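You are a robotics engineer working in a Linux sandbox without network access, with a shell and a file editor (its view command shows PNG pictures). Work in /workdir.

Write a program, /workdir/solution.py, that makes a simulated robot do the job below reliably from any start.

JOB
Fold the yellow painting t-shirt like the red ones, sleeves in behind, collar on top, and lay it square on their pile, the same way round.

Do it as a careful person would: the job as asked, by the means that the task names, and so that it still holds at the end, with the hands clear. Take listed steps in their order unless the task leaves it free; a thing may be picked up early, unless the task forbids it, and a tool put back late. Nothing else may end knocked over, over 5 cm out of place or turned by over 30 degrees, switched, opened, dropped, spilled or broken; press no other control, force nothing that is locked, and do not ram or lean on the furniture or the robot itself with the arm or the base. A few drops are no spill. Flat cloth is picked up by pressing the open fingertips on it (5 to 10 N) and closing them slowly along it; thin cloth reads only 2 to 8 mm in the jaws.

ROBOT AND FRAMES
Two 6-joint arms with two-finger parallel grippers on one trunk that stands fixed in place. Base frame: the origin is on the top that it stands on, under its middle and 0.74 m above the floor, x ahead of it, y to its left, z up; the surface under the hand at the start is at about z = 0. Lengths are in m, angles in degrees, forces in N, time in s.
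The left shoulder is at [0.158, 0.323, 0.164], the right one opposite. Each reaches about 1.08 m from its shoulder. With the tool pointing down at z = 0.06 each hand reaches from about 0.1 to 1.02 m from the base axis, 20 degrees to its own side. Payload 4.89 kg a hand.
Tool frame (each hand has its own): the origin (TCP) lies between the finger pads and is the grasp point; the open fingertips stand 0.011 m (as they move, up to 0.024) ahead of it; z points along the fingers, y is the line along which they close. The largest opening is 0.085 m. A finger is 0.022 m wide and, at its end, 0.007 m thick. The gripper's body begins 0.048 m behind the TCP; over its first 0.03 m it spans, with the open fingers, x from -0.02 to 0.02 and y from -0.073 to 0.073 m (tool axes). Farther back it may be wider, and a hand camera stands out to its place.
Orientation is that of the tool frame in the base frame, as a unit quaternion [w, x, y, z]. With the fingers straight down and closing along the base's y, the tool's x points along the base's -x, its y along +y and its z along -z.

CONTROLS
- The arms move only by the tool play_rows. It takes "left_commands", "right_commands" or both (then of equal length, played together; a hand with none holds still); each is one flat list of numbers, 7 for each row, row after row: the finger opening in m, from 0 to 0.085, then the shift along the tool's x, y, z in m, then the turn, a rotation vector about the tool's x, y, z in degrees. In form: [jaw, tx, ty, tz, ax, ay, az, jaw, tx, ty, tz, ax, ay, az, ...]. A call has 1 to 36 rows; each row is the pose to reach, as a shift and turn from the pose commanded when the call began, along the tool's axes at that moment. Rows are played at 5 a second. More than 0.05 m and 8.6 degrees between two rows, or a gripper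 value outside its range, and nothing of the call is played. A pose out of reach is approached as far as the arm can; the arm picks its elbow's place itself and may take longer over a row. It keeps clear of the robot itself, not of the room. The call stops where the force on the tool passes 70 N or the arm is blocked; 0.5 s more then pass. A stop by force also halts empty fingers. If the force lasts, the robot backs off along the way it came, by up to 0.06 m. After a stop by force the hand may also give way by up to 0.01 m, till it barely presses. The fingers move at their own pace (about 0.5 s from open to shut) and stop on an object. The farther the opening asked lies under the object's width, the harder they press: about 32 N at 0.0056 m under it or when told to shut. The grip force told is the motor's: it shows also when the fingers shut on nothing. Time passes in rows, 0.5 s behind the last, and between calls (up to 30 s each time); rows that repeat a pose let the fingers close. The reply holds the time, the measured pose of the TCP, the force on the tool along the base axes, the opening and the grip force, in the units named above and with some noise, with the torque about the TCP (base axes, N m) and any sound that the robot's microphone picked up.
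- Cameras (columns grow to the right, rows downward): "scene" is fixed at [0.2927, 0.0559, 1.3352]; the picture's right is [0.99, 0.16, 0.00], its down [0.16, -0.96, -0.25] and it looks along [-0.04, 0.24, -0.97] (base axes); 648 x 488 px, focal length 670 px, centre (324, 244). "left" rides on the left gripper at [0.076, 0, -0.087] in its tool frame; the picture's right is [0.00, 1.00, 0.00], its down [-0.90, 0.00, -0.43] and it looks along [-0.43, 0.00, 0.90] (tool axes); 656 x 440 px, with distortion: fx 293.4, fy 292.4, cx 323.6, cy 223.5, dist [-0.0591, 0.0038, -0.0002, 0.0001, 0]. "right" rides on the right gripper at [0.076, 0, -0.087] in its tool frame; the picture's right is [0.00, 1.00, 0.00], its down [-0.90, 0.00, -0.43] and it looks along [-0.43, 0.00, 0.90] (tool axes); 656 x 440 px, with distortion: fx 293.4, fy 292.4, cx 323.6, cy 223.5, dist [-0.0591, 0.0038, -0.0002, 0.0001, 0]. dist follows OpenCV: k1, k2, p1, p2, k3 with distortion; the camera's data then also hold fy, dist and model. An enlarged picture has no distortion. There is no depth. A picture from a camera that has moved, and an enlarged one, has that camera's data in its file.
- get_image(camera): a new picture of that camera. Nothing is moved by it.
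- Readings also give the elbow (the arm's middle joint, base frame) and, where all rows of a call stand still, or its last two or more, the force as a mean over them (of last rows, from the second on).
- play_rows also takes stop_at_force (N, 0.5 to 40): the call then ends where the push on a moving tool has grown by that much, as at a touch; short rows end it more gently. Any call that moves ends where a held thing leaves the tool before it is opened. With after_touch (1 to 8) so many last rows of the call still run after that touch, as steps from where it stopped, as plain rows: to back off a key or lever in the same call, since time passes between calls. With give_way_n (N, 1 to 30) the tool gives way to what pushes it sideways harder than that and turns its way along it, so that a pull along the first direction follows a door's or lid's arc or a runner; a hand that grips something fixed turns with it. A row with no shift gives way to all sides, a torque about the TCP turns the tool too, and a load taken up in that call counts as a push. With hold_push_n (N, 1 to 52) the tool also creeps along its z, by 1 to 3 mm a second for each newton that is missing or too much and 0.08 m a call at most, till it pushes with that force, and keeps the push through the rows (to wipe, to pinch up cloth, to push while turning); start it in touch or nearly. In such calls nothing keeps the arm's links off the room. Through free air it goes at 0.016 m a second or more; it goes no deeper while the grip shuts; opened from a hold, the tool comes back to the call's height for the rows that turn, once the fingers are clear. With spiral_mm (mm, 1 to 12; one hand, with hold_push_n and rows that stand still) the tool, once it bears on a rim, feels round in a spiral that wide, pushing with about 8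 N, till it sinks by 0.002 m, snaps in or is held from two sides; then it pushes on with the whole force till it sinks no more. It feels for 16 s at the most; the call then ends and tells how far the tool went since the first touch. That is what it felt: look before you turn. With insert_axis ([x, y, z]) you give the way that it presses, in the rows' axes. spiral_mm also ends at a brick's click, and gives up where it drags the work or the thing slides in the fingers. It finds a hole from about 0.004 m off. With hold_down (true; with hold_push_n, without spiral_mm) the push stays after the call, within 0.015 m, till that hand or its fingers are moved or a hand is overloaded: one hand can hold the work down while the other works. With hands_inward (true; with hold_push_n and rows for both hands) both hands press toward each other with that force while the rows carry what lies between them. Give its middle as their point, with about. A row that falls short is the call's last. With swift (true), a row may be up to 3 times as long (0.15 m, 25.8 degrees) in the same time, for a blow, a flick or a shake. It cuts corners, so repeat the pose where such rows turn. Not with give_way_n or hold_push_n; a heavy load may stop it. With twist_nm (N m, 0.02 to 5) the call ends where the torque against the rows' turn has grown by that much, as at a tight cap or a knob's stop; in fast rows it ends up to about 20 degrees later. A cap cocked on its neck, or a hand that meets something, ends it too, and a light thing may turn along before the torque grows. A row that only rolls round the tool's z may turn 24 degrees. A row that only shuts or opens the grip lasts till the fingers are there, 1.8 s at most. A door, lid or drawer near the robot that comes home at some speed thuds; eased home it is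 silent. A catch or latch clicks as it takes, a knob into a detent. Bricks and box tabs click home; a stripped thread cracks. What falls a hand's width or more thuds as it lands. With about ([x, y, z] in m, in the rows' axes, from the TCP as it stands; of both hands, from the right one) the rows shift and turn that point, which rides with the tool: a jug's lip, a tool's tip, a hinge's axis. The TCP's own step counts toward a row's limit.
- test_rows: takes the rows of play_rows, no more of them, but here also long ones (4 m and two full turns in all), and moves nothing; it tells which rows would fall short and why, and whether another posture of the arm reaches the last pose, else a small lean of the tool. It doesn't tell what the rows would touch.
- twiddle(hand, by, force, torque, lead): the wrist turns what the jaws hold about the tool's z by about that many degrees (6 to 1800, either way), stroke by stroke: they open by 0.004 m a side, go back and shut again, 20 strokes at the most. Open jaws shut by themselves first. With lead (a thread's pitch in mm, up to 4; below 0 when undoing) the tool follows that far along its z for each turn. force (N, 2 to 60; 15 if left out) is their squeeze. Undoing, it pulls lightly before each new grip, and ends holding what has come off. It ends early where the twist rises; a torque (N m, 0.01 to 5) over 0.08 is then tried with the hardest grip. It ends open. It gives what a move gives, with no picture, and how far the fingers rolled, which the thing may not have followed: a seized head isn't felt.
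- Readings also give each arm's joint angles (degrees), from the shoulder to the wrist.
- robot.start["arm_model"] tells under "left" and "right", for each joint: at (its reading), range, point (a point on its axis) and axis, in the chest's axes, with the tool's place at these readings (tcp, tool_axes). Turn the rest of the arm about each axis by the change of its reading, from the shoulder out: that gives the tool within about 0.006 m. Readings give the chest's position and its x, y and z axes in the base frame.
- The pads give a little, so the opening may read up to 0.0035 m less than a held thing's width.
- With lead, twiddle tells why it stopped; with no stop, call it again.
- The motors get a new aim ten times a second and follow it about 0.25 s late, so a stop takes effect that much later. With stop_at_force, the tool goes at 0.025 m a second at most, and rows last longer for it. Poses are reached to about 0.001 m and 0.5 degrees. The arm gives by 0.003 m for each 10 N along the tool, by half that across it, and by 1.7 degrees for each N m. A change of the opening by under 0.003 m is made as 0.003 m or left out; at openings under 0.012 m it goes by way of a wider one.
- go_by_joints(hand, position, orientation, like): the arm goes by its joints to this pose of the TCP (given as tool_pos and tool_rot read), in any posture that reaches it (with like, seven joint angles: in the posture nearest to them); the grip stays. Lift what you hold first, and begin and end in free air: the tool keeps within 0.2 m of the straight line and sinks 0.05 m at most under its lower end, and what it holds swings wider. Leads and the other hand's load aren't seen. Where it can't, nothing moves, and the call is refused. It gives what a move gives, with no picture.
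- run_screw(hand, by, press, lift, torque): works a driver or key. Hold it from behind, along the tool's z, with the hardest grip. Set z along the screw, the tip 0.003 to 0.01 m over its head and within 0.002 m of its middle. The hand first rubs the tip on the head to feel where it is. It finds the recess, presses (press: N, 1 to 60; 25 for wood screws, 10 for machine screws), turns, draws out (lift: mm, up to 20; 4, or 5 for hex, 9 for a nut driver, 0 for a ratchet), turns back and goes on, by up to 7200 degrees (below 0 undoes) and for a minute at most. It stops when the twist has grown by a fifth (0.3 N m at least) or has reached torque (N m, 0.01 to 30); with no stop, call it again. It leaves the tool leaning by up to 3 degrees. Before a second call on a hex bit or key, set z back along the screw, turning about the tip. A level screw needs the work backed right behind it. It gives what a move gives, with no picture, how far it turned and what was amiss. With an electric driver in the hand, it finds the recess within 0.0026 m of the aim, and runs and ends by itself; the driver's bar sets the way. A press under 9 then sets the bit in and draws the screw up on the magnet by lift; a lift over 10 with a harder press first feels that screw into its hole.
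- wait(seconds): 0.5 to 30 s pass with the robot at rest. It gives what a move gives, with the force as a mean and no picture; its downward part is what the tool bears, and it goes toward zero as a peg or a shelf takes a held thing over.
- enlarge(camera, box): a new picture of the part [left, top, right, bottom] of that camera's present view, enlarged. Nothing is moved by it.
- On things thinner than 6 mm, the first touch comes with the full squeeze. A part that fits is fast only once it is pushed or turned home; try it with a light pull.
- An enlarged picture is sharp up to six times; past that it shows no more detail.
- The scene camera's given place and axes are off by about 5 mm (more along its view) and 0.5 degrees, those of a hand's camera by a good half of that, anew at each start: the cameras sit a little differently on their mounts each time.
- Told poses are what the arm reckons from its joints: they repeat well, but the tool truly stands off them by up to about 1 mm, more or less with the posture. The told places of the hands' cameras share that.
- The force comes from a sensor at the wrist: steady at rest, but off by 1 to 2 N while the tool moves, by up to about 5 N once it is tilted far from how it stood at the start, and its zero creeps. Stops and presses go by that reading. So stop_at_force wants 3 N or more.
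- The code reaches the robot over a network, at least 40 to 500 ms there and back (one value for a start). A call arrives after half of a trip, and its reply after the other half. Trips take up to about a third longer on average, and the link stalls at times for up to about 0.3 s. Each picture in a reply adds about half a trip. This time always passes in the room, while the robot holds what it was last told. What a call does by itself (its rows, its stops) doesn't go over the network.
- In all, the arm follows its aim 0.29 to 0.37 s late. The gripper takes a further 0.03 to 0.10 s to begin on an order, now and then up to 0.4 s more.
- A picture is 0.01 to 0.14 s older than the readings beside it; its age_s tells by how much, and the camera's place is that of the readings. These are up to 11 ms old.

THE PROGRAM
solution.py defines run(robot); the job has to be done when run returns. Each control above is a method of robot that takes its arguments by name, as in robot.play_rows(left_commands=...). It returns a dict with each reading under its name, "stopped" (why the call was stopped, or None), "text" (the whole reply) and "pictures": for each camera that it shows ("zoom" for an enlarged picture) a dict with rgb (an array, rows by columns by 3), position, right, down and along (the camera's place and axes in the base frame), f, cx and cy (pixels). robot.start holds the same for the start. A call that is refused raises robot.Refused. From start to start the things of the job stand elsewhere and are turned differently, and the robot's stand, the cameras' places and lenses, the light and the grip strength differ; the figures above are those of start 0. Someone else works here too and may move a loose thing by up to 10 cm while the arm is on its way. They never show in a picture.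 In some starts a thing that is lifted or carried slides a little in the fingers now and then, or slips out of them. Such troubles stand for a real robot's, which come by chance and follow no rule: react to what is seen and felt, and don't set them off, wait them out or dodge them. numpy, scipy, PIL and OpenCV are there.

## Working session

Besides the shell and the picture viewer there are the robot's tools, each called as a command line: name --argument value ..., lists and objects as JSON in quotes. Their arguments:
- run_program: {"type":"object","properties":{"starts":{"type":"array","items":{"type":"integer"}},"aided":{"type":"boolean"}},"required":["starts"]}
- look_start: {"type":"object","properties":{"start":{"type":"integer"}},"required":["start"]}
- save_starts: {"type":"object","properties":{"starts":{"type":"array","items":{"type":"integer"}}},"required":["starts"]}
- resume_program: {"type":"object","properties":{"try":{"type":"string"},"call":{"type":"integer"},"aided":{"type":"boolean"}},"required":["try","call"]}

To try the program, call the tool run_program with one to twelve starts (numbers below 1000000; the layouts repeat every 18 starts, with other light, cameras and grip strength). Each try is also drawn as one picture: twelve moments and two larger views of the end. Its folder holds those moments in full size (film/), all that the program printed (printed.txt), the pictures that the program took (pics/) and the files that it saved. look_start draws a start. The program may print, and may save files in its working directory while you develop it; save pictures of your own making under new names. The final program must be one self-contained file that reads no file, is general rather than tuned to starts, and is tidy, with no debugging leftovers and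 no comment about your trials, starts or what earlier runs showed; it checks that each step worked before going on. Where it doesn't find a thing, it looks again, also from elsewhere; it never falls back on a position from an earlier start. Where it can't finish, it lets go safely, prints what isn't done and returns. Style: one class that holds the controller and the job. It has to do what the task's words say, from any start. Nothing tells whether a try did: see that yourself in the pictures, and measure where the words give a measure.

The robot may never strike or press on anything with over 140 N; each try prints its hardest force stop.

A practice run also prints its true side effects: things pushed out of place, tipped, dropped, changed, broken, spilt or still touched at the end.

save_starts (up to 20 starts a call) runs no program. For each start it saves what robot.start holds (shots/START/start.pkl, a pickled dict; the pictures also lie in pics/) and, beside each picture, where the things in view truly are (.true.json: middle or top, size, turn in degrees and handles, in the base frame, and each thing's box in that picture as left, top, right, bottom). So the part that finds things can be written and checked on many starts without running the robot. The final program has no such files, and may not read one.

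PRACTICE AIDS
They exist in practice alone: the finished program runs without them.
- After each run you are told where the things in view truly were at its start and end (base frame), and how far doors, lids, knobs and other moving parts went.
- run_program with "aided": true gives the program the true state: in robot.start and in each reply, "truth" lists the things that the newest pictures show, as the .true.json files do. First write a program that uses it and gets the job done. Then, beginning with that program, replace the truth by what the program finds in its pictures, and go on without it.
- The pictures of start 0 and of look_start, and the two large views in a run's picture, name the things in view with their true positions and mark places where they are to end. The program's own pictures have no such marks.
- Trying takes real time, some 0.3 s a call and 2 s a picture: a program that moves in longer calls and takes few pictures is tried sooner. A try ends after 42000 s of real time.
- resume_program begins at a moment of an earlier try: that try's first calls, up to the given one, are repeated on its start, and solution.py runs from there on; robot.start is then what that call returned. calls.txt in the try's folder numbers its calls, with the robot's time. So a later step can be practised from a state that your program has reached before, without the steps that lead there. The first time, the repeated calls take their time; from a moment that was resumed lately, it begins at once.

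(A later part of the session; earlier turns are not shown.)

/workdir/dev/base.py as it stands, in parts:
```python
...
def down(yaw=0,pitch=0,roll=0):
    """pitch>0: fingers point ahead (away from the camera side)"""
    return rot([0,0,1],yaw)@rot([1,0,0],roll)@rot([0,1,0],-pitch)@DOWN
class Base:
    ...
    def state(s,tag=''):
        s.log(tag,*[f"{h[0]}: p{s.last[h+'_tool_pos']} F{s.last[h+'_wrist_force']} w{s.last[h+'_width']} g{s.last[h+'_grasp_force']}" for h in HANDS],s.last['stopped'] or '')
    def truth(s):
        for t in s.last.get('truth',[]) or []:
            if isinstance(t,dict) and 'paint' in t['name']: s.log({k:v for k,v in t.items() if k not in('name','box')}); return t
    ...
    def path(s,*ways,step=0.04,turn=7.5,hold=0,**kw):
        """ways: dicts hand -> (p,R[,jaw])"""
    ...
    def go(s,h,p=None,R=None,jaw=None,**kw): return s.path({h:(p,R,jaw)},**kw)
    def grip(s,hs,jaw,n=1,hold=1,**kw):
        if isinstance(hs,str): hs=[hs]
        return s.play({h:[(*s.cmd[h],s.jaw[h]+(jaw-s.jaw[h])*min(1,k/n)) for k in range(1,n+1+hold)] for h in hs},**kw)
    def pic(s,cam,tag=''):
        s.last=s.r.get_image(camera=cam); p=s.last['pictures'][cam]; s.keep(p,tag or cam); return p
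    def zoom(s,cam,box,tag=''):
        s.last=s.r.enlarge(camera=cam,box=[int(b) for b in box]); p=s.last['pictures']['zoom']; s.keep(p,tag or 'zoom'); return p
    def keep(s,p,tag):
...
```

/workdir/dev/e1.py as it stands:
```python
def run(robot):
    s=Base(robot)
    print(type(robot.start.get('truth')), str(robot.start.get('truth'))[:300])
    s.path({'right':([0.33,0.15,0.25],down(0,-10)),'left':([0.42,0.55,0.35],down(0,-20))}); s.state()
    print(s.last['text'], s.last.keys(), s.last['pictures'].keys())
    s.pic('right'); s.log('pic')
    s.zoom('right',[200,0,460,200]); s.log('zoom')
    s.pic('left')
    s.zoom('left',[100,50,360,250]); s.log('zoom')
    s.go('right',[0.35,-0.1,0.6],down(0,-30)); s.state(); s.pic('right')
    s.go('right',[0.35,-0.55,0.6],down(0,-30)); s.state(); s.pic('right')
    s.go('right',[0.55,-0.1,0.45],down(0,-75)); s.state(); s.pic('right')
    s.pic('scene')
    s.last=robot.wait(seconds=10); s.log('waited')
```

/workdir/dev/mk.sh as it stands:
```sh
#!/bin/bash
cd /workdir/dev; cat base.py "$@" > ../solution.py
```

run_program --starts '[0]' --aided true

```text
start 0: the program crashed; ended at 2 s after 2 calls; force stops 0; side effects: none; picture: runs/003_start0/film.png
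truly, at the start (base frame, m): painting t-shirt middle [0.231, 0.147, 0.026], its own corners (two of the hem, then the upper outer ends) [[0.212, 0.146, 0.001], [0.266, 0.107, 0.001], [0.301, 0.082, 0.005], [0.141, 0.188, 0.001]], the middle of its top edge [0.277, 0.042, 0.001], 24% lying open; teal box left front ear middle [0.47, 0.622, 0.002], turned to -0.0 degrees (shut 90.0, open 0.0); teal box left side middle [0.382, 0.622, 0.002], turned to 0.0 degrees (shut 90.0, open 0.0); teal box front wall middle [0.468, 0.745, 0.002], turned to -0.0 degrees (shut 90.0, open 0.0); teal box wall top middle [0.493, 0.745, 0.002], turned to -0.0 degrees (shut 90.0, open 0.0); teal box inner wall middle [0.517, 0.745, 0.002], turned to 0.0 degrees (shut 90.0, open 0.0); teal box middle [0.382, 0.745, 0.002], turned 90.0 degrees; teal box left back ear middle [0.297, 0.622, 0.002], turned to 0.0 degrees (shut 90.0, open 0.0); teal box back wall middle [0.296, 0.745, 0.002], turned to -0.0 degrees (shut 90.0, open 0.0); folded red t-shirt middle [0.31, 0.433, 0.031], turned 85.0 degrees; teal box right front ear middle [0.47, 0.868, 0.002], turned to -0.0 degrees (shut 90.0, open 0.0); folded red t-shirt middle [0.3, 0.435, 0.01], turned 83.0 degrees; teal box left lid wing middle [0.213, 0.632, 0.002], turned to 0.0 degrees (shut 90.0, open 0.0); teal box right side middle [0.382, 0.868, 0.002], turned to 0.0 degrees (shut 90.0, open 0.0); teal box lid middle [0.216, 0.745, 0.002], turned to -0.0 degrees (shut 90.0, open 0.0); teal box right back ear middle [0.297, 0.868, 0.002], turned to 0.0 degrees (shut 90.0, open 0.0)
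truly, at the end (base frame, m): painting t-shirt middle [0.231, 0.147, 0.026], its own corners (two of the hem, then the upper outer ends) [[0.212, 0.146, 0.001], [0.266, 0.107, 0.001], [0.301, 0.082, 0.005], [0.141, 0.188, 0.001]], the middle of its top edge [0.277, 0.042, 0.001], 24% lying open; folded red t-shirt middle [0.31, 0.433, 0.031], turned 85.0 degrees; teal box left side middle [0.382, 0.622, 0.002], turned to 0.0 degrees (shut 90.0, open 0.0); teal box left front ear middle [0.47, 0.622, 0.002], turned to -0.0 degrees (shut 90.0, open 0.0); folded red t-shirt middle [0.3, 0.435, 0.01], turned 83.0 degrees; teal box left back ear middle [0.297, 0.622, 0.002], turned to 0.0 degrees (shut 90.0, open 0.0); teal box middle [0.382, 0.745, 0.002], turned 90.0 degrees; teal box front wall middle [0.468, 0.745, 0.002], turned to -0.0 degrees (shut 90.0, open 0.0); teal box wall top middle [0.493, 0.745, 0.002], turned to -0.0 degrees (shut 90.0, open 0.0); teal box inner wall middle [0.517, 0.745, 0.002], turned to 0.0 degrees (shut 90.0, open 0.0); teal box left lid wing middle [0.213, 0.632, 0.002], turned to 0.0 degrees (shut 90.0, open 0.0); teal box back wall middle [0.296, 0.745, 0.002], turned to -0.0 degrees (shut 90.0, open 0.0); teal box lid middle [0.216, 0.745, 0.002], turned to -0.0 degrees (shut 90.0, open 0.0)
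truly, parts that move: teal box left front ear turns from 90 (shut) to 0 (open) degrees: -0 at the start, -0 to -0 on the way, -0 at the end; teal box left side turns from 90 (shut) to 0 (open) degrees: 0 at the start, 0 to 0 on the way, 0 at the end; teal box front wall turns from 90 (shut) to 0 (open) degrees: -0 at the start, -0 to -0 on the way, -0 at the end; teal box wall top turns from 90 (shut) to 0 (open) degrees: -0 at the start, -0 to -0 on the way, -0 at the end; teal box inner wall turns from 90 (shut) to 0 (open) degrees: 0 at the start, 0 to 0 on the way, 0 at the end; teal box left back ear turns from 90 (shut) to 0 (open) degrees: 0 at the start, 0 to 0 on the way, 0 at the end; teal box back wall turns from 90 (shut) to 0 (open) degrees: -0 at the start, -0 to -0 on the way, -0 at the end; teal box right front ear turns from 90 (shut) to 0 (open) degrees: -0 at the start, -0 to -0 on the way, -0 at the end
<class 'list'> [{'name': 'painting t-shirt', 'centre': [0.231, 0.147, 0.026], 'corners': [[0.347, 0.159, 0.005], [0.257, 0.244, 0.031], [0.104, 0.191, 0.007], [0.244, 0.033, 0.008]], 'top_z': 0.073, 'own_corners': [[0.212, 0.146, 0.001], [0.266, 0.107, 0.001], [0.301, 0.082, 0.005], [0.141, 0.188, 0.001]], 'lies_o
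[  1.6|   1]  l: p[0.4198, 0.5501, 0.3497] F[-0.3, 0.5, -1.3] w0.0853 g0.2 r: p[0.33, 0.1503, 0.2501] F[0.2, 0.0, 0.2] w0.0853 g0.2 
t: 1.6
left_tool_pos: [0.4198, 0.5501, 0.3497]
left_tool_rot: [-0.173, 0.0, 0.985, 0.002]
left_wrist_force: [-0.3, 0.5, -1.3]
left_moment: [-0.07, 0.03, 0.03]
left_width: 0.0853
left_grasp_force: 0.2
left_joint angles: [-33.2, -6.3, 0.0, 93.5, 70.4, 101.0, -31.6]
left_elbow: [0.025, 0.389, 0.586]
right_tool_pos: [0.33, 0.1503, 0.2501]
right_tool_rot: [-0.087, -0.001, 0.996, -0.002]
right_wrist_force: [0.2, 0.0, 0.2]
right_moment: [0.0, 0.03, 0.01]
right_width: 0.0853
right_grasp_force: 0.2
right_joint angles: [49.5, 20.7, 0.0, 78.3, 92.3, 82.5, 48.9]
right_elbow: [0.1529, -0.3008, 0.5611]
left joints allow a turn about the tool's z of: [140.0, -200.0]
right joints allow a turn about the tool's z of: [120.0, -220.0]
chest position: [-0.0, -0.0001, 0.1638]
chest axes: [[1.0, 0.0, 0.0], [0.0, 1.0, 0.0], [0.0, 0.0, 1.0]] dict_keys(['stopped', 'text', 't', 'left_tool_pos', 'left_tool_rot', 'left_wrist_force', 'left_moment', 'left_width', 'left_grasp_force', 'left_joint angles', 'left_elbow', 'right_tool_pos', 'right_tool_rot', 'right_wrist_force', 'right_moment', 'right_width', 'right_grasp_force', 'right_joint angles', 'right_elbow', "left joints allow a turn about the tool's z of", "right joints allow a turn about the tool's z of", 'chest position', 'chest axes', 'truth', 'pictures']) dict_keys([])
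Traceback (most recent call last):
  File "solution.py", line 81, in run
    s.pic('right'); s.log('pic')
                    ~~~~~^^^^^^^
  File "solution.py", line 20, in log
    def log(s,*a): print('[%5.1f|%4.0f]'%(s.last['t'],time.time()-s.t0),*a,flush=True)
                                          ~~~~~~^^^^^
KeyError: 't'
```

```bash
cd /workdir/dev; python3 - <<'EOF'
s=open('base.py').read()
s=s.replace("s.last=s.r.get_image(camera=cam); p=s.last['pictures'][cam]","s.last={**s.last,**s.r.get_image(camera=cam)}; p=s.last['pictures'][cam]")
s=s.replace("s.last=s.r.enlarge(camera=cam,box=[int(b) for b in box]);","s.last={**s.last,**s.r.enlarge(camera=cam,box=[int(b) for b in box])};")
open('base.py','w').write(s)
s=open('e1.py').read()
s='\n'.join(l for l in s.split('\n') if 'print(' not in l)
open('e1.py','w').write(s)
EOF
./mk.sh e1.py
cat > mont.py <<'EOF'
import sys,glob,pickle,cv2,numpy as np
# usage: mont.py rundir cols width [patterns...]
d=sys.argv[1]; cols=int(sys.argv[2]); w=int(sys.argv[3]); pats=sys.argv[4:] or ['p*']
fs=[]
for p in pats: fs+=sorted(glob.glob(f'{d}/**/{p}.pkl',recursive=True))
ims=[]
for f in fs:
    im=pickle.load(open(f,'rb'))['rgb'][:,:,::-1]
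    h=int(w*0.68); k=min(w/im.shape[1],h/im.shape[0])
    im=cv2.resize(im,None,fx=k,fy=k,interpolation=cv2.INTER_AREA if k<1 else cv2.INTER_CUBIC)
    c=np.zeros((h,w,3),np.uint8); c[:min(h,im.shape[0]),:min(w,im.shape[1])]=im[:h,:w]
    cv2.putText(c,f.split('/')[-1][:-4],(3,14),0,0.5,(255,0,255),1); ims.append(c)
while len(ims)%cols: ims.append(np.zeros_like(ims[0]))
cv2.imwrite('/tmp/m.png',np.vstack([np.hstack(ims[i:i+cols]) for i in range(0,len(ims),cols)]))
EOF
```

```text
(no output)
```

run_program --starts '[0]'

```text
start 0: the program ran to its end; ended at 23 s after 13 calls; force stops 0; side effects: none; picture: runs/004_start0/film.png
truly, at the start (base frame, m): painting t-shirt middle [0.231, 0.147, 0.026], its own corners (two of the hem, then the upper outer ends) [[0.212, 0.146, 0.001], [0.266, 0.107, 0.001], [0.301, 0.082, 0.005], [0.141, 0.188, 0.001]], the middle of its top edge [0.277, 0.042, 0.001], 24% lying open; teal box left front ear middle [0.47, 0.622, 0.002], turned to -0.0 degrees (shut 90.0, open 0.0); teal box left side middle [0.382, 0.622, 0.002], turned to 0.0 degrees (shut 90.0, open 0.0); teal box front wall middle [0.468, 0.745, 0.002], turned to -0.0 degrees (shut 90.0, open 0.0); teal box wall top middle [0.493, 0.745, 0.002], turned to -0.0 degrees (shut 90.0, open 0.0); teal box inner wall middle [0.517, 0.745, 0.002], turned to 0.0 degrees (shut 90.0, open 0.0); teal box middle [0.382, 0.745, 0.002], turned 90.0 degrees; teal box left back ear middle [0.297, 0.622, 0.002], turned to 0.0 degrees (shut 90.0, open 0.0); teal box back wall middle [0.296, 0.745, 0.002], turned to -0.0 degrees (shut 90.0, open 0.0); folded red t-shirt middle [0.31, 0.433, 0.031], turned 85.0 degrees; teal box right front ear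 middle [0.47, 0.868, 0.002], turned to -0.0 degrees (shut 90.0, open 0.0); folded red t-shirt middle [0.3, 0.435, 0.01], turned 83.0 degrees; teal box left lid wing middle [0.213, 0.632, 0.002], turned to 0.0 degrees (shut 90.0, open 0.0); teal box right side middle [0.382, 0.868, 0.002], turned to 0.0 degrees (shut 90.0, open 0.0); teal box lid middle [0.216, 0.745, 0.002], turned to -0.0 degrees (shut 90.0, open 0.0); teal box right back ear middle [0.297, 0.868, 0.002], turned to 0.0 degrees (shut 90.0, open 0.0)
truly, at the end (base frame, m): painting t-shirt middle [0.231, 0.147, 0.026], its own corners (two of the hem, then the upper outer ends) [[0.212, 0.146, 0.001], [0.266, 0.107, 0.001], [0.301, 0.082, 0.005], [0.141, 0.188, 0.001]], the middle of its top edge [0.277, 0.042, 0.001], 24% lying open; folded red t-shirt middle [0.31, 0.433, 0.031], turned 85.0 degrees; teal box left side middle [0.382, 0.622, 0.002], turned to 0.0 degrees (shut 90.0, open 0.0); teal box left front ear middle [0.47, 0.622, 0.002], turned to -0.0 degrees (shut 90.0, open 0.0); teal box left back ear middle [0.297, 0.622, 0.002], turned to 0.0 degrees (shut 90.0, open 0.0); folded red t-shirt middle [0.3, 0.435, 0.01], turned 83.0 degrees; teal box middle [0.382, 0.745, 0.002], turned 90.0 degrees; teal box front wall middle [0.468, 0.745, 0.002], turned to -0.0 degrees (shut 90.0, open 0.0); teal box wall top middle [0.493, 0.745, 0.002], turned to -0.0 degrees (shut 90.0, open 0.0); teal box inner wall middle [0.517, 0.745, 0.002], turned to 0.0 degrees (shut 90.0, open 0.0); teal box left lid wing middle [0.213, 0.632, 0.002], turned to 0.0 degrees (shut 90.0, open 0.0); teal box back wall middle [0.296, 0.745, 0.002], turned to -0.0 degrees (shut 90.0, open 0.0); teal box lid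 middle [0.216, 0.745, 0.002], turned to -0.0 degrees (shut 90.0, open 0.0)
truly, parts that move: teal box left front ear turns from 90 (shut) to 0 (open) degrees: -0 at the start, -0 to -0 on the way, -0 at the end; teal box left side turns from 90 (shut) to 0 (open) degrees: 0 at the start, 0 to 0 on the way, 0 at the end; teal box front wall turns from 90 (shut) to 0 (open) degrees: -0 at the start, -0 to -0 on the way, -0 at the end; teal box wall top turns from 90 (shut) to 0 (open) degrees: -0 at the start, -0 to -0 on the way, -0 at the end; teal box inner wall turns from 90 (shut) to 0 (open) degrees: 0 at the start, 0 to 0 on the way, 0 at the end; teal box left back ear turns from 90 (shut) to 0 (open) degrees: 0 at the start, 0 to 0 on the way, 0 at the end; teal box back wall turns from 90 (shut) to 0 (open) degrees: -0 at the start, -0 to -0 on the way, -0 at the end; teal box right front ear turns from 90 (shut) to 0 (open) degrees: -0 at the start, -0 to -0 on the way, -0 at the end
[  1.6|   1]  l: p[0.4198, 0.5501, 0.3497] F[-0.3, 0.5, -1.3] w0.0853 g0.2 r: p[0.33, 0.1503, 0.2501] F[0.2, 0.0, 0.2] w0.0853 g0.2 
[  1.6|   2] pic
[  1.6|   2] zoom
[  1.6|   3] zoom
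[  5.2|   5]  l: p[0.4201, 0.55, 0.3497] F[-0.3, 0.6, -1.1] w0.0853 g0.1 r: p[0.3492, -0.0996, 0.6003] F[-0.6, 0.8, 0.1] w0.0853 g0.0 
[  8.6|   8]  l: p[0.4202, 0.55, 0.3496] F[-0.4, 0.7, -0.9] w0.0853 g0.0 r: p[0.3496, -0.5501, 0.6] F[-0.1, 0.9, -0.2] w0.0853 g0.0 
[ 11.9|  10] OFF right [-0.051 -0.112  0.036] t: 11.9 | left_tool_pos: [0.42, 0.5501, 0.3497] | left_tool_rot: [-0.174, 0.0, 0.985, 0.001] | left_wrist_force: [-1.0, -0.1, -0.6] | left_moment: [0.01, -0.11, 0.01] | left_width: 0.0853 | left_grasp_force: 0.1 | left_joint angles: [-33.2, -6.2, 0.0, 93.3, 70.3, 100.9, -31.6] | left_elbow: [0.0249, 0.389, 0.587] | r
[ 11.9|  10]  l: p[0.42, 0.5501, 0.3497] F[-1.0, -0.1, -0.6] w0.0853 g0.1 r: p[0.4991, -0.2115, 0.4863] F[-0.2, 2.1, -0.1] w0.0853 g0.0 
[ 22.8|  17] waited
```

```bash
cd /workdir; ls runs/004_start0 runs/004_start0/*/; cat runs/004_start0/calls.txt; python3 dev/mont.py runs/004_start0 3 656
```

```text
runs/004_start0:
calls.txt
film
film.png
p01_right.pkl
p02_zoom.pkl
p03_left.pkl
p04_zoom.pkl
p05_right.pkl
p06_right.pkl
p07_right.pkl
p08_scene.pkl
pics
printed.txt
solution.py

runs/004_start0/film/:
00_0s.png
01_0s.png
02_5s.png
03_5s.png
04_12s.png
05_12s.png
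06_12s.png
07_12s.png
08_23s.png
09_23s.png
10_23s.png
11_23s.png

runs/004_start0/pics/:
000_left.json
000_left.png
000_right.json
000_right.png
000_scene.json
000_scene.png
002_right.json
002_right.png
003_zoom.json
003_zoom.png
004_left.json
004_left.png
005_zoom.json
005_zoom.png
008_right.json
008_right.png
010_right.json
010_right.png
013_right.json
013_right.png
014_scene.json
014_scene.png
1 1.6 s play_rows
2 1.7 s get_image
3 1.8 s enlarge
4 2.0 s get_image
5 2.2 s enlarge
6 5.2 s play_rows
7 5.3 s get_image
8 8.6 s play_rows
9 8.7 s get_image
10 11.9 s play_rows
11 12.0 s get_image
12 12.1 s get_image
13 22.8 s wait
```

View /tmp/m.png

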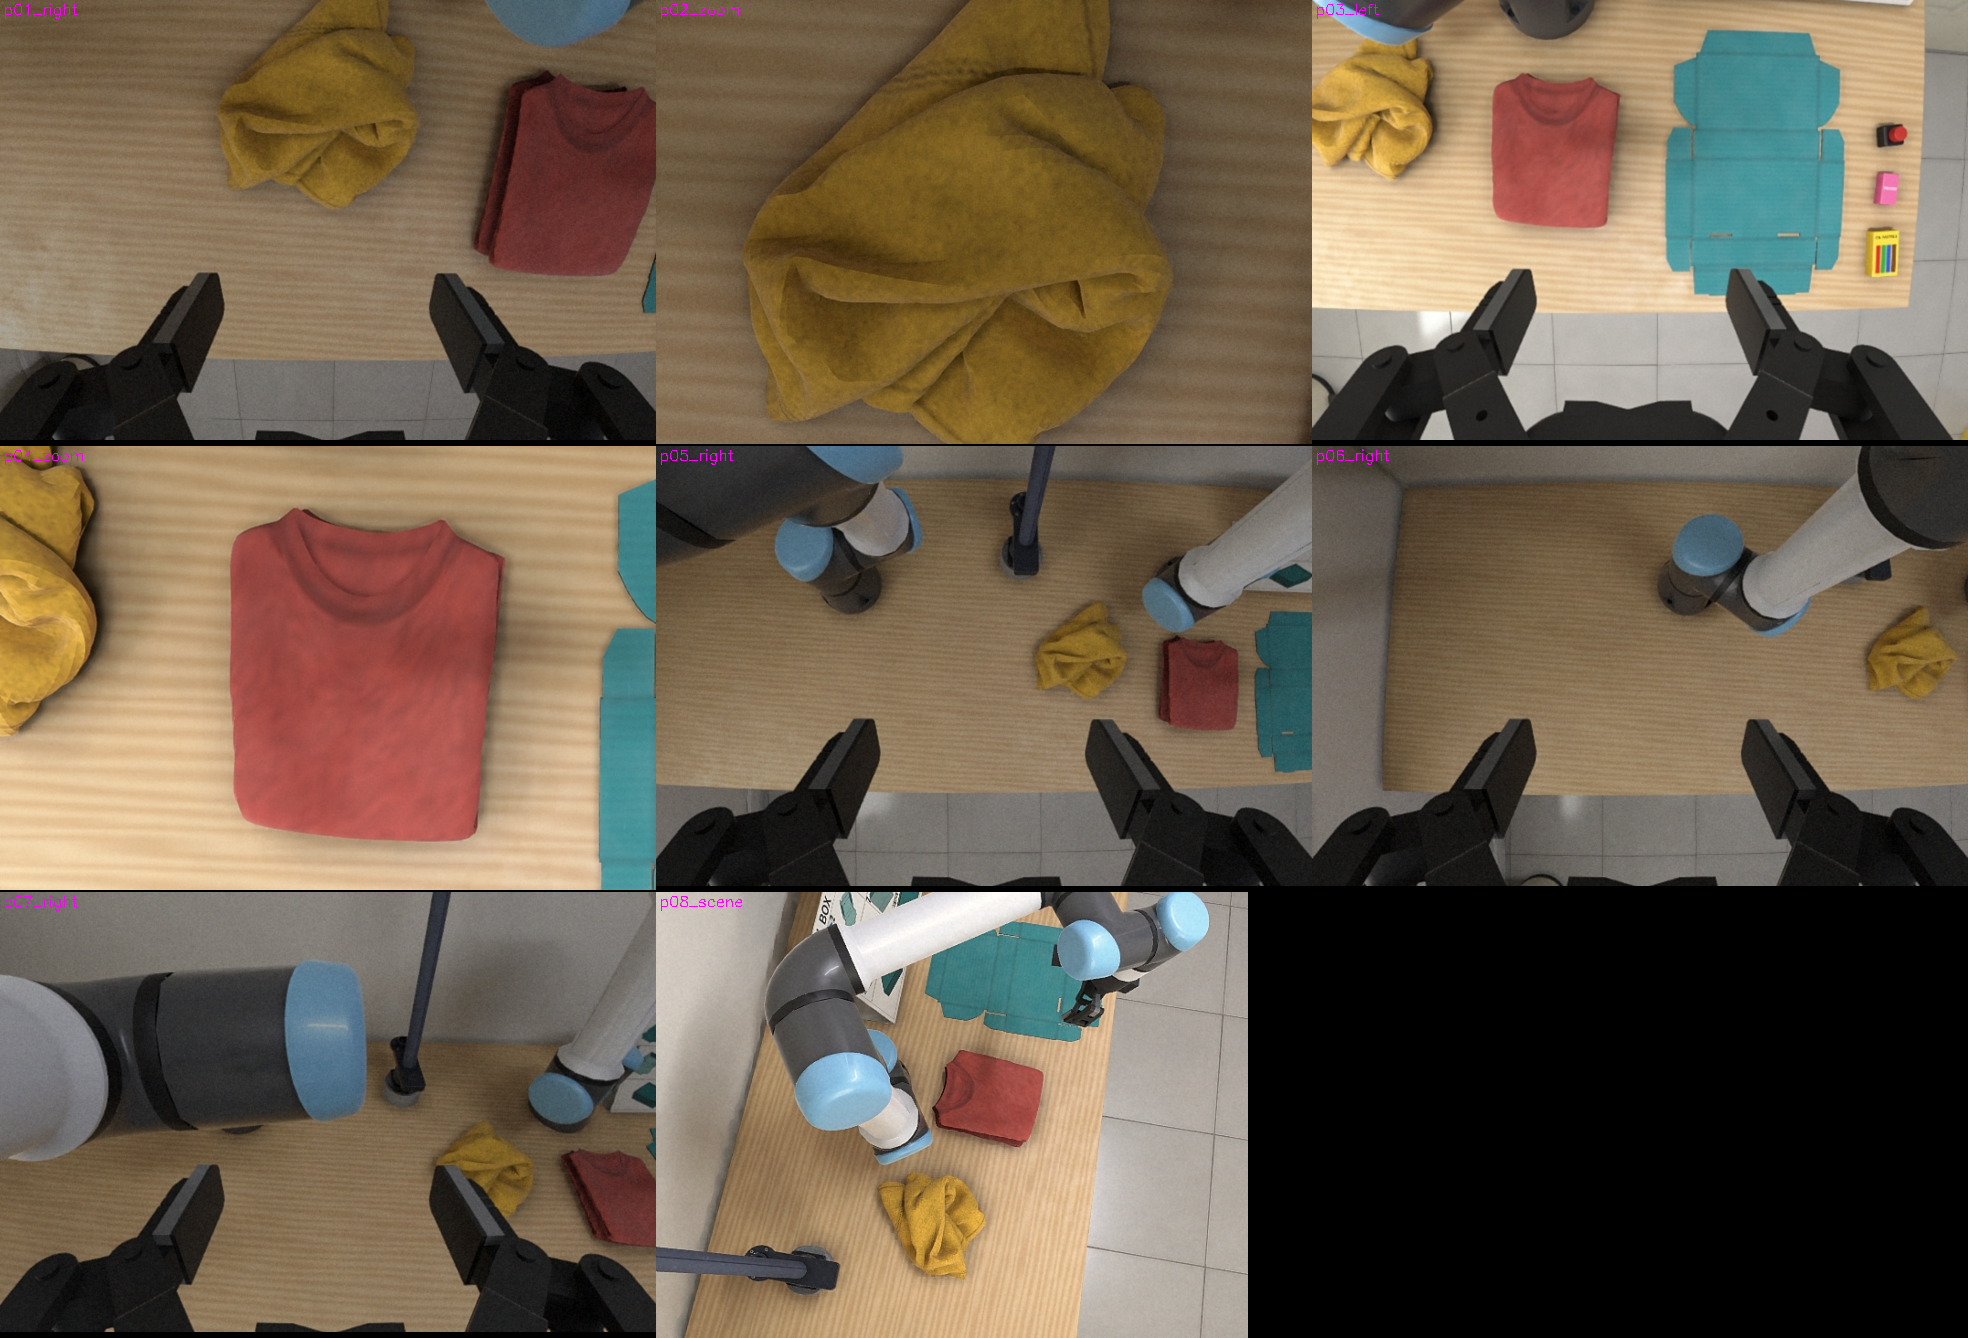

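View /workdir/runs/004_start0/film.png

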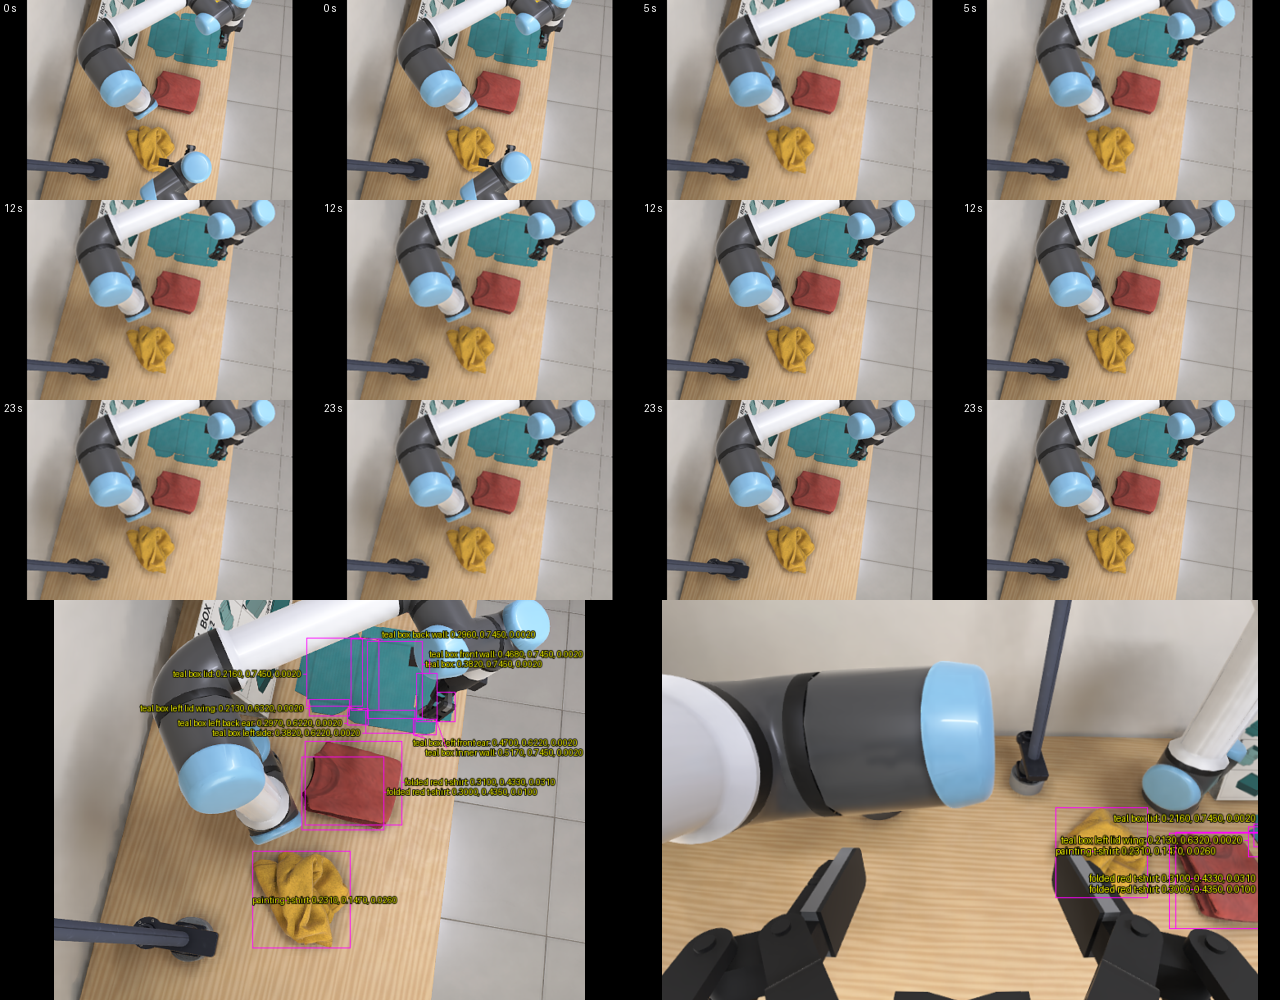

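```bash
cd /workdir/dev; cat > geo.py <<'EOF'
import numpy as np, cv2, pickle
def project(p,X):
    d=np.asarray(X,float)-p['position']; z=d@p['along']
    z=np.where(z>1e-3,z,np.nan)
    x=d@p['right']/z; y=d@p['down']/z
    if p.get('dist') is not None:
        k1,k2,p1,p2,k3=p['dist']; r2=x*x+y*y; r2=np.where(r2<4,r2,np.nan); k=1+r2*(k1+r2*(k2+r2*k3))
        x,y=x*k+2*p1*x*y+p2*(r2+2*x*x),y*k+p1*(r2+2*y*y)+2*p2*x*y
    return np.stack([p['cx']+p['f']*x,p['cy']+p.get('fy',p['f'])*y],-1)
def rect(p,x0,x1,y0,y1,res,z=0):
    """rows: x grows downward; columns: y grows to the right"""
    X,Y=np.meshgrid(np.arange(x0,x1,res),np.arange(y0,y1,res),indexing='ij')
    uv=np.nan_to_num(project(p,np.stack([X,Y,X*0+z],-1)),nan=-9).astype(np.float32)-0.5
    return cv2.remap(p['rgb'],uv[...,0],uv[...,1],cv2.INTER_LINEAR)
EOF
python3 - <<'EOF'
import sys; sys.path.insert(0,'/workdir/dev')
from geo import *
ims=[]
for s in range(18):
    d=pickle.load(open(f'/workdir/shots/{s}/start.pkl','rb'))['pictures']
    a=(-0.35,0.95,-1.1,1.1,0.0045)
    im=rect(d['scene'],*a)
    for c in('left','right'):
        p=dict(d[c]); p['rgb']=p['rgb'].copy(); p['rgb'][270:]=0
        r=rect(p,*a); m=r.min(-1)>8; im[m]=r[m]
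    im=im[:,:,::-1].copy()
    for x in (0,0.5): cv2.line(im,(0,int((x+0.35)/0.0045)),(999,int((x+0.35)/0.0045)),(255,0,255),1)
    cv2.line(im,(244,0),(244,999),(255,0,255),1)
    cv2.putText(im,str(s),(3,20),0,0.7,(255,255,255),2)
    ims.append(im)
ims+=[ims[0]*0]*2
cv2.imwrite('/tmp/m.png',np.vstack([np.hstack(ims[i:i+4]) for i in range(0,20,4)]))
EOF
```

```text
(no output)
```

View /tmp/m.png

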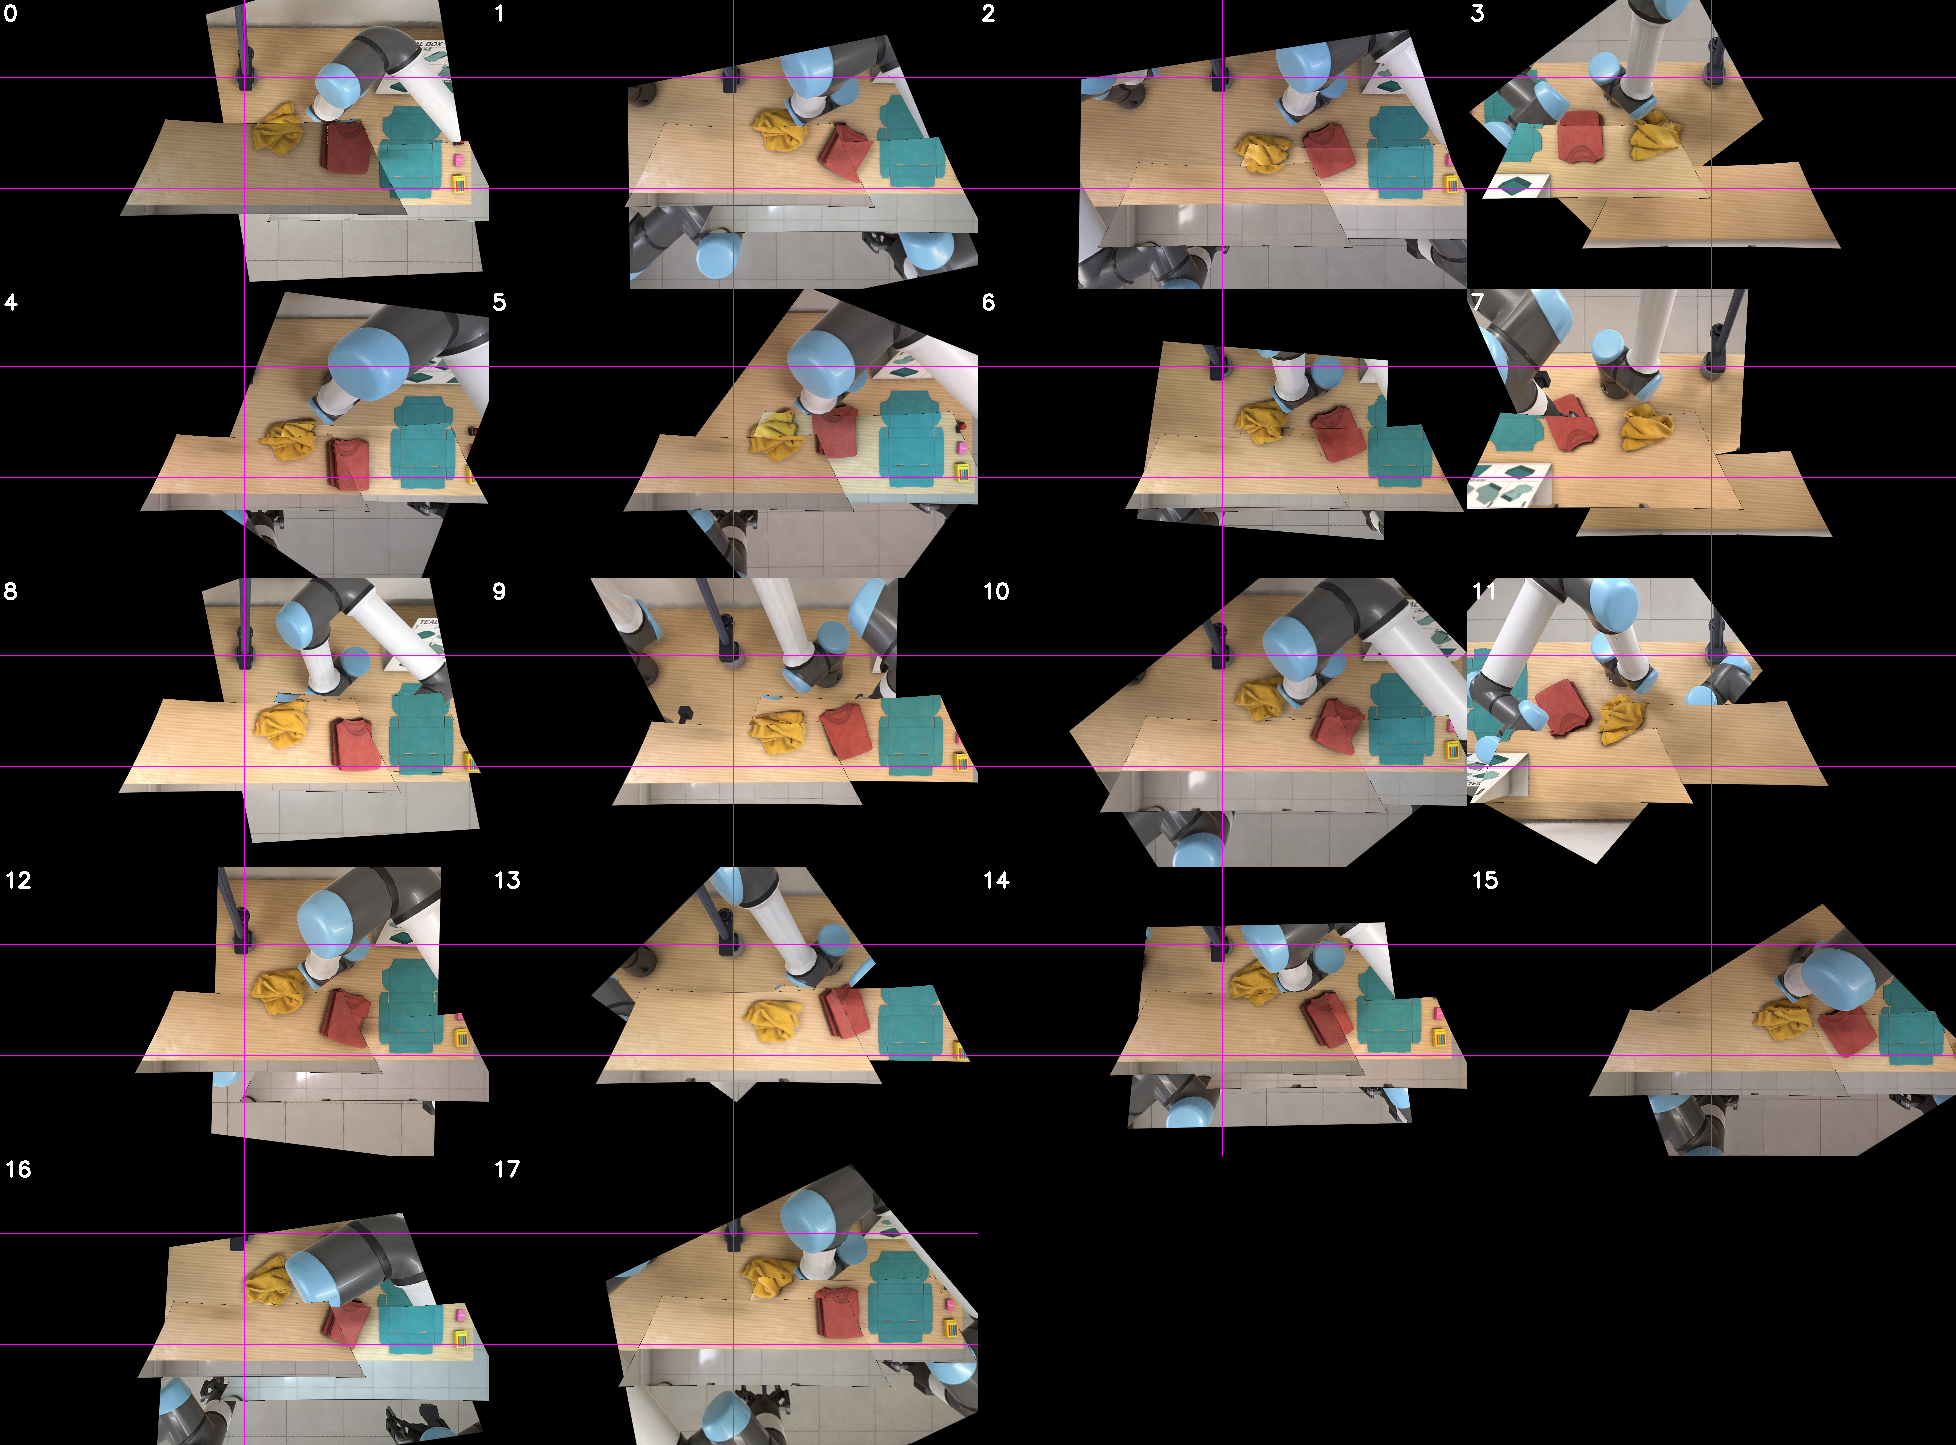

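```bash
cd /workdir/dev; cat >> base.py <<'EOF'
    def pinch(s,h,xy,R,z=0.0,push=7,jaw=0.05,above=0.06):
        s.path({h:([xy[0],xy[1],z+above+0.04],R,jaw)},{h:([xy[0],xy[1],z+0.035],R,jaw)})
        s.go(h,[xy[0],xy[1],z-0.005],step=0.005,stop_at_force=4); s.state('touch')
        s.grip(h,0.0,n=10,hold=2,hold_push_n=push); s.state('shut')
    def lookat(s,h,cam,target,up=(0,0,1)):
        cam=np.array(cam,float); a=np.array(target,float)-cam; a/=np.linalg.norm(a)
        r=np.cross(a,up); r/=np.linalg.norm(r); d=np.cross(a,r)
        C=np.array([[0,1,0],[-0.9018,0,-0.4322],[-0.4322,0,0.9018]])
        R=np.stack([r,d,a],1)@C
        return cam-R@np.array([0.076,0,-0.087]),R
EOF
cat > e2.py <<'EOF'
def run(robot):
    s=Base(robot)
    s.path({'right':([0.33,0.1,0.25],down(0,0)),'left':([0.45,0.45,0.35],down(0,0))})
    s.pinch('right',(0.135,0.18),down(60))
    s.pic('scene'); s.pic('right')
    s.go('right',[0.135,0.18,0.15]); s.state(); s.pic('scene');s.pic('right'); s.truth()
    s.path({'right':([0.3,0.0,0.45],down(30))},{'right':([0.3,-0.05,0.7],down(30))},hold=3); s.state(); s.pic('scene'); s.truth()
    s.go('left',*s.lookat('left',[0.4,0.55,0.5],[0.3,-0.05,0.3])); s.state()
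    s.pic('left'); s.truth()
    s.zoom('left',[160,0,496,330])
    s.go('right',R=down(-30),hold=4); s.zoom('left',[160,0,496,330])
    s.go('right',R=down(-90),hold=4); s.zoom('left',[160,0,496,330]); s.truth()
EOF
./mk.sh e2.py
```

```text
(no output)
```

run_program --starts '[0]' --aided true

```text
start 0: the program ran to its end; ended at 28 s after 18 calls; force stops 0; side effects: none; picture: runs/005_start0/film.png
truly, at the start (base frame, m): painting t-shirt middle [0.231, 0.147, 0.026], its own corners (two of the hem, then the upper outer ends) [[0.212, 0.146, 0.001], [0.266, 0.107, 0.001], [0.301, 0.082, 0.005], [0.141, 0.188, 0.001]], the middle of its top edge [0.277, 0.042, 0.001], 24% lying open; teal box left front ear middle [0.47, 0.622, 0.002], turned to -0.0 degrees (shut 90.0, open 0.0); teal box left side middle [0.382, 0.622, 0.002], turned to 0.0 degrees (shut 90.0, open 0.0); teal box front wall middle [0.468, 0.745, 0.002], turned to -0.0 degrees (shut 90.0, open 0.0); teal box wall top middle [0.493, 0.745, 0.002], turned to -0.0 degrees (shut 90.0, open 0.0); teal box inner wall middle [0.517, 0.745, 0.002], turned to 0.0 degrees (shut 90.0, open 0.0); teal box middle [0.382, 0.745, 0.002], turned 90.0 degrees; teal box left back ear middle [0.297, 0.622, 0.002], turned to 0.0 degrees (shut 90.0, open 0.0); teal box back wall middle [0.296, 0.745, 0.002], turned to -0.0 degrees (shut 90.0, open 0.0); folded red t-shirt middle [0.31, 0.433, 0.031], turned 85.0 degrees; teal box right front ear middle [0.47, 0.868, 0.002], turned to -0.0 degrees (shut 90.0, open 0.0); folded red t-shirt middle [0.3, 0.435, 0.01], turned 83.0 degrees; teal box left lid wing middle [0.213, 0.632, 0.002], turned to 0.0 degrees (shut 90.0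, open 0.0); teal box right side middle [0.382, 0.868, 0.002], turned to 0.0 degrees (shut 90.0, open 0.0); teal box lid middle [0.216, 0.745, 0.002], turned to -0.0 degrees (shut 90.0, open 0.0); teal box right back ear middle [0.297, 0.868, 0.002], turned to 0.0 degrees (shut 90.0, open 0.0)
truly, at the end (base frame, m): painting t-shirt middle [0.231, 0.147, 0.026], its own corners (two of the hem, then the upper outer ends) [[0.212, 0.146, 0.001], [0.266, 0.107, 0.001], [0.301, 0.082, 0.005], [0.141, 0.188, 0.001]], the middle of its top edge [0.277, 0.042, 0.001], 24% lying open; folded red t-shirt middle [0.31, 0.433, 0.031], turned 85.0 degrees; folded red t-shirt middle [0.3, 0.435, 0.01], turned 83.0 degrees
truly, parts that move: teal box left front ear turns from 90 (shut) to 0 (open) degrees: -0 at the start, -0 to -0 on the way, -0 at the end; teal box left side turns from 90 (shut) to 0 (open) degrees: 0 at the start, 0 to 0 on the way, 0 at the end; teal box front wall turns from 90 (shut) to 0 (open) degrees: -0 at the start, -0 to -0 on the way, -0 at the end; teal box wall top turns from 90 (shut) to 0 (open) degrees: -0 at the start, -0 to -0 on the way, -0 at the end; teal box inner wall turns from 90 (shut) to 0 (open) degrees: 0 at the start, 0 to 0 on the way, 0 at the end; teal box left back ear turns from 90 (shut) to 0 (open) degrees: 0 at the start, 0 to 0 on the way, 0 at the end; teal box back wall turns from 90 (shut) to 0 (open) degrees: -0 at the start, -0 to -0 on the way, -0 at the end; teal box right front ear turns from 90 (shut) to 0 (open) degrees: -0 at the start, -0 to -0 on the way, -0 at the end
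0853 g0.0 r: p[0.1879, 0.1584, 0.0959] F[-0.1, -0.2, 0.3] w0.0 g25.7 
[ 11.2|  18] OFF right [ 0.042 -0.017 -0.043] t: 11.2 | left_tool_pos: [0.45, 0.4501, 0.3501] | left_tool_rot: [0.001, 0.001, 1.0, 0.001] | left_wrist_force: [-0.4, 0.6, -0.4] | left_moment: [-0.09, -0.04, 0.0] | left_width: 0.0853 | left_grasp_force: 0.0 | left_joint angles: [-24.4, -17.0, 0.0, 103.9, 86.9, 90.1, -24.4] | left_elbow: [-0.0501, 0.3621, 0.5701]
[ 11.2|  18]  l: p[0.45, 0.4501, 0.3501] F[-0.4, 0.6, -0.4] w0.0853 g0.0 r: p[0.1768, 0.1631, 0.1071] F[0.4, 0.0, -0.6] w0.0 g25.4 
[ 11.2|  19] {'centre': [0.231, 0.147, 0.026], 'corners': [[0.347, 0.159, 0.005], [0.257, 0.244, 0.031], [0.104, 0.191, 0.007], [0.244, 0.033, 0.008]], 'top_z': 0.073, 'own_corners': [[0.212, 0.146, 0.001], [0.266, 0.107, 0.001], [0.301, 0.082, 0.005], [0.141, 0.188, 0.001]], 'lies_open': 0.24, 'neck': [0.277, 0.042, 0.001]}
[ 16.0|  23] OFF right [-0.002  0.003 -0.026] t: 16.0 | left_tool_pos: [0.45, 0.45, 0.3501] | left_tool_rot: [0.001, 0.001, 1.0, 0.001] | left_wrist_force: [-0.3, 0.5, -0.5] | left_moment: [-0.08, -0.03, -0.01] | left_width: 0.0853 | left_grasp_force: 0.1 | left_joint angles: [-24.4, -17.0, 0.0, 103.9, 86.9, 90.1, -24.4] | left_elbow: [-0.0501, 0.3621, 0.5701]
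[ 16.0|  23]  l: p[0.45, 0.45, 0.3501] F[-0.3, 0.5, -0.5] w0.0853 g0.1 r: p[0.298, -0.0471, 0.674] F[0.2, -0.2, -0.2] w0.0 g26.2 
[ 16.0|  23] {'centre': [0.231, 0.147, 0.026], 'corners': [[0.347, 0.159, 0.005], [0.257, 0.244, 0.031], [0.104, 0.191, 0.007], [0.244, 0.033, 0.008]], 'top_z': 0.073, 'own_corners': [[0.212, 0.146, 0.001], [0.266, 0.107, 0.001], [0.301, 0.082, 0.005], [0.141, 0.188, 0.001]], 'lies_open': 0.24, 'neck': [0.277, 0.042, 0.001]}
[ 20.1|  26]  l: p[0.3848, 0.4553, 0.4355] F[1.6, -2.3, -1.3] w0.0853 g0.1 r: p[0.2981, -0.047, 0.6738] F[0.2, 0.0, -0.2] w0.0 g25.3 
[ 20.1|  27] {'centre': [0.231, 0.147, 0.026], 'corners': [[0.347, 0.159, 0.005], [0.257, 0.244, 0.031], [0.104, 0.191, 0.007], [0.244, 0.033, 0.008]], 'top_z': 0.073, 'own_corners': [[0.212, 0.146, 0.001], [0.266, 0.107, 0.001], [0.301, 0.082, 0.005], [0.141, 0.188, 0.001]], 'lies_open': 0.24, 'neck': [0.277, 0.042, 0.001]}
[ 27.7|  34] {'centre': [0.231, 0.147, 0.026], 'corners': [[0.347, 0.159, 0.005], [0.257, 0.244, 0.031], [0.104, 0.191, 0.007], [0.244, 0.033, 0.008]], 'top_z': 0.073, 'own_corners': [[0.212, 0.146, 0.001], [0.266, 0.107, 0.001], [0.301, 0.082, 0.005], [0.141, 0.188, 0.001]], 'lies_open': 0.24, 'neck': [0.277, 0.042, 0.001]}
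```

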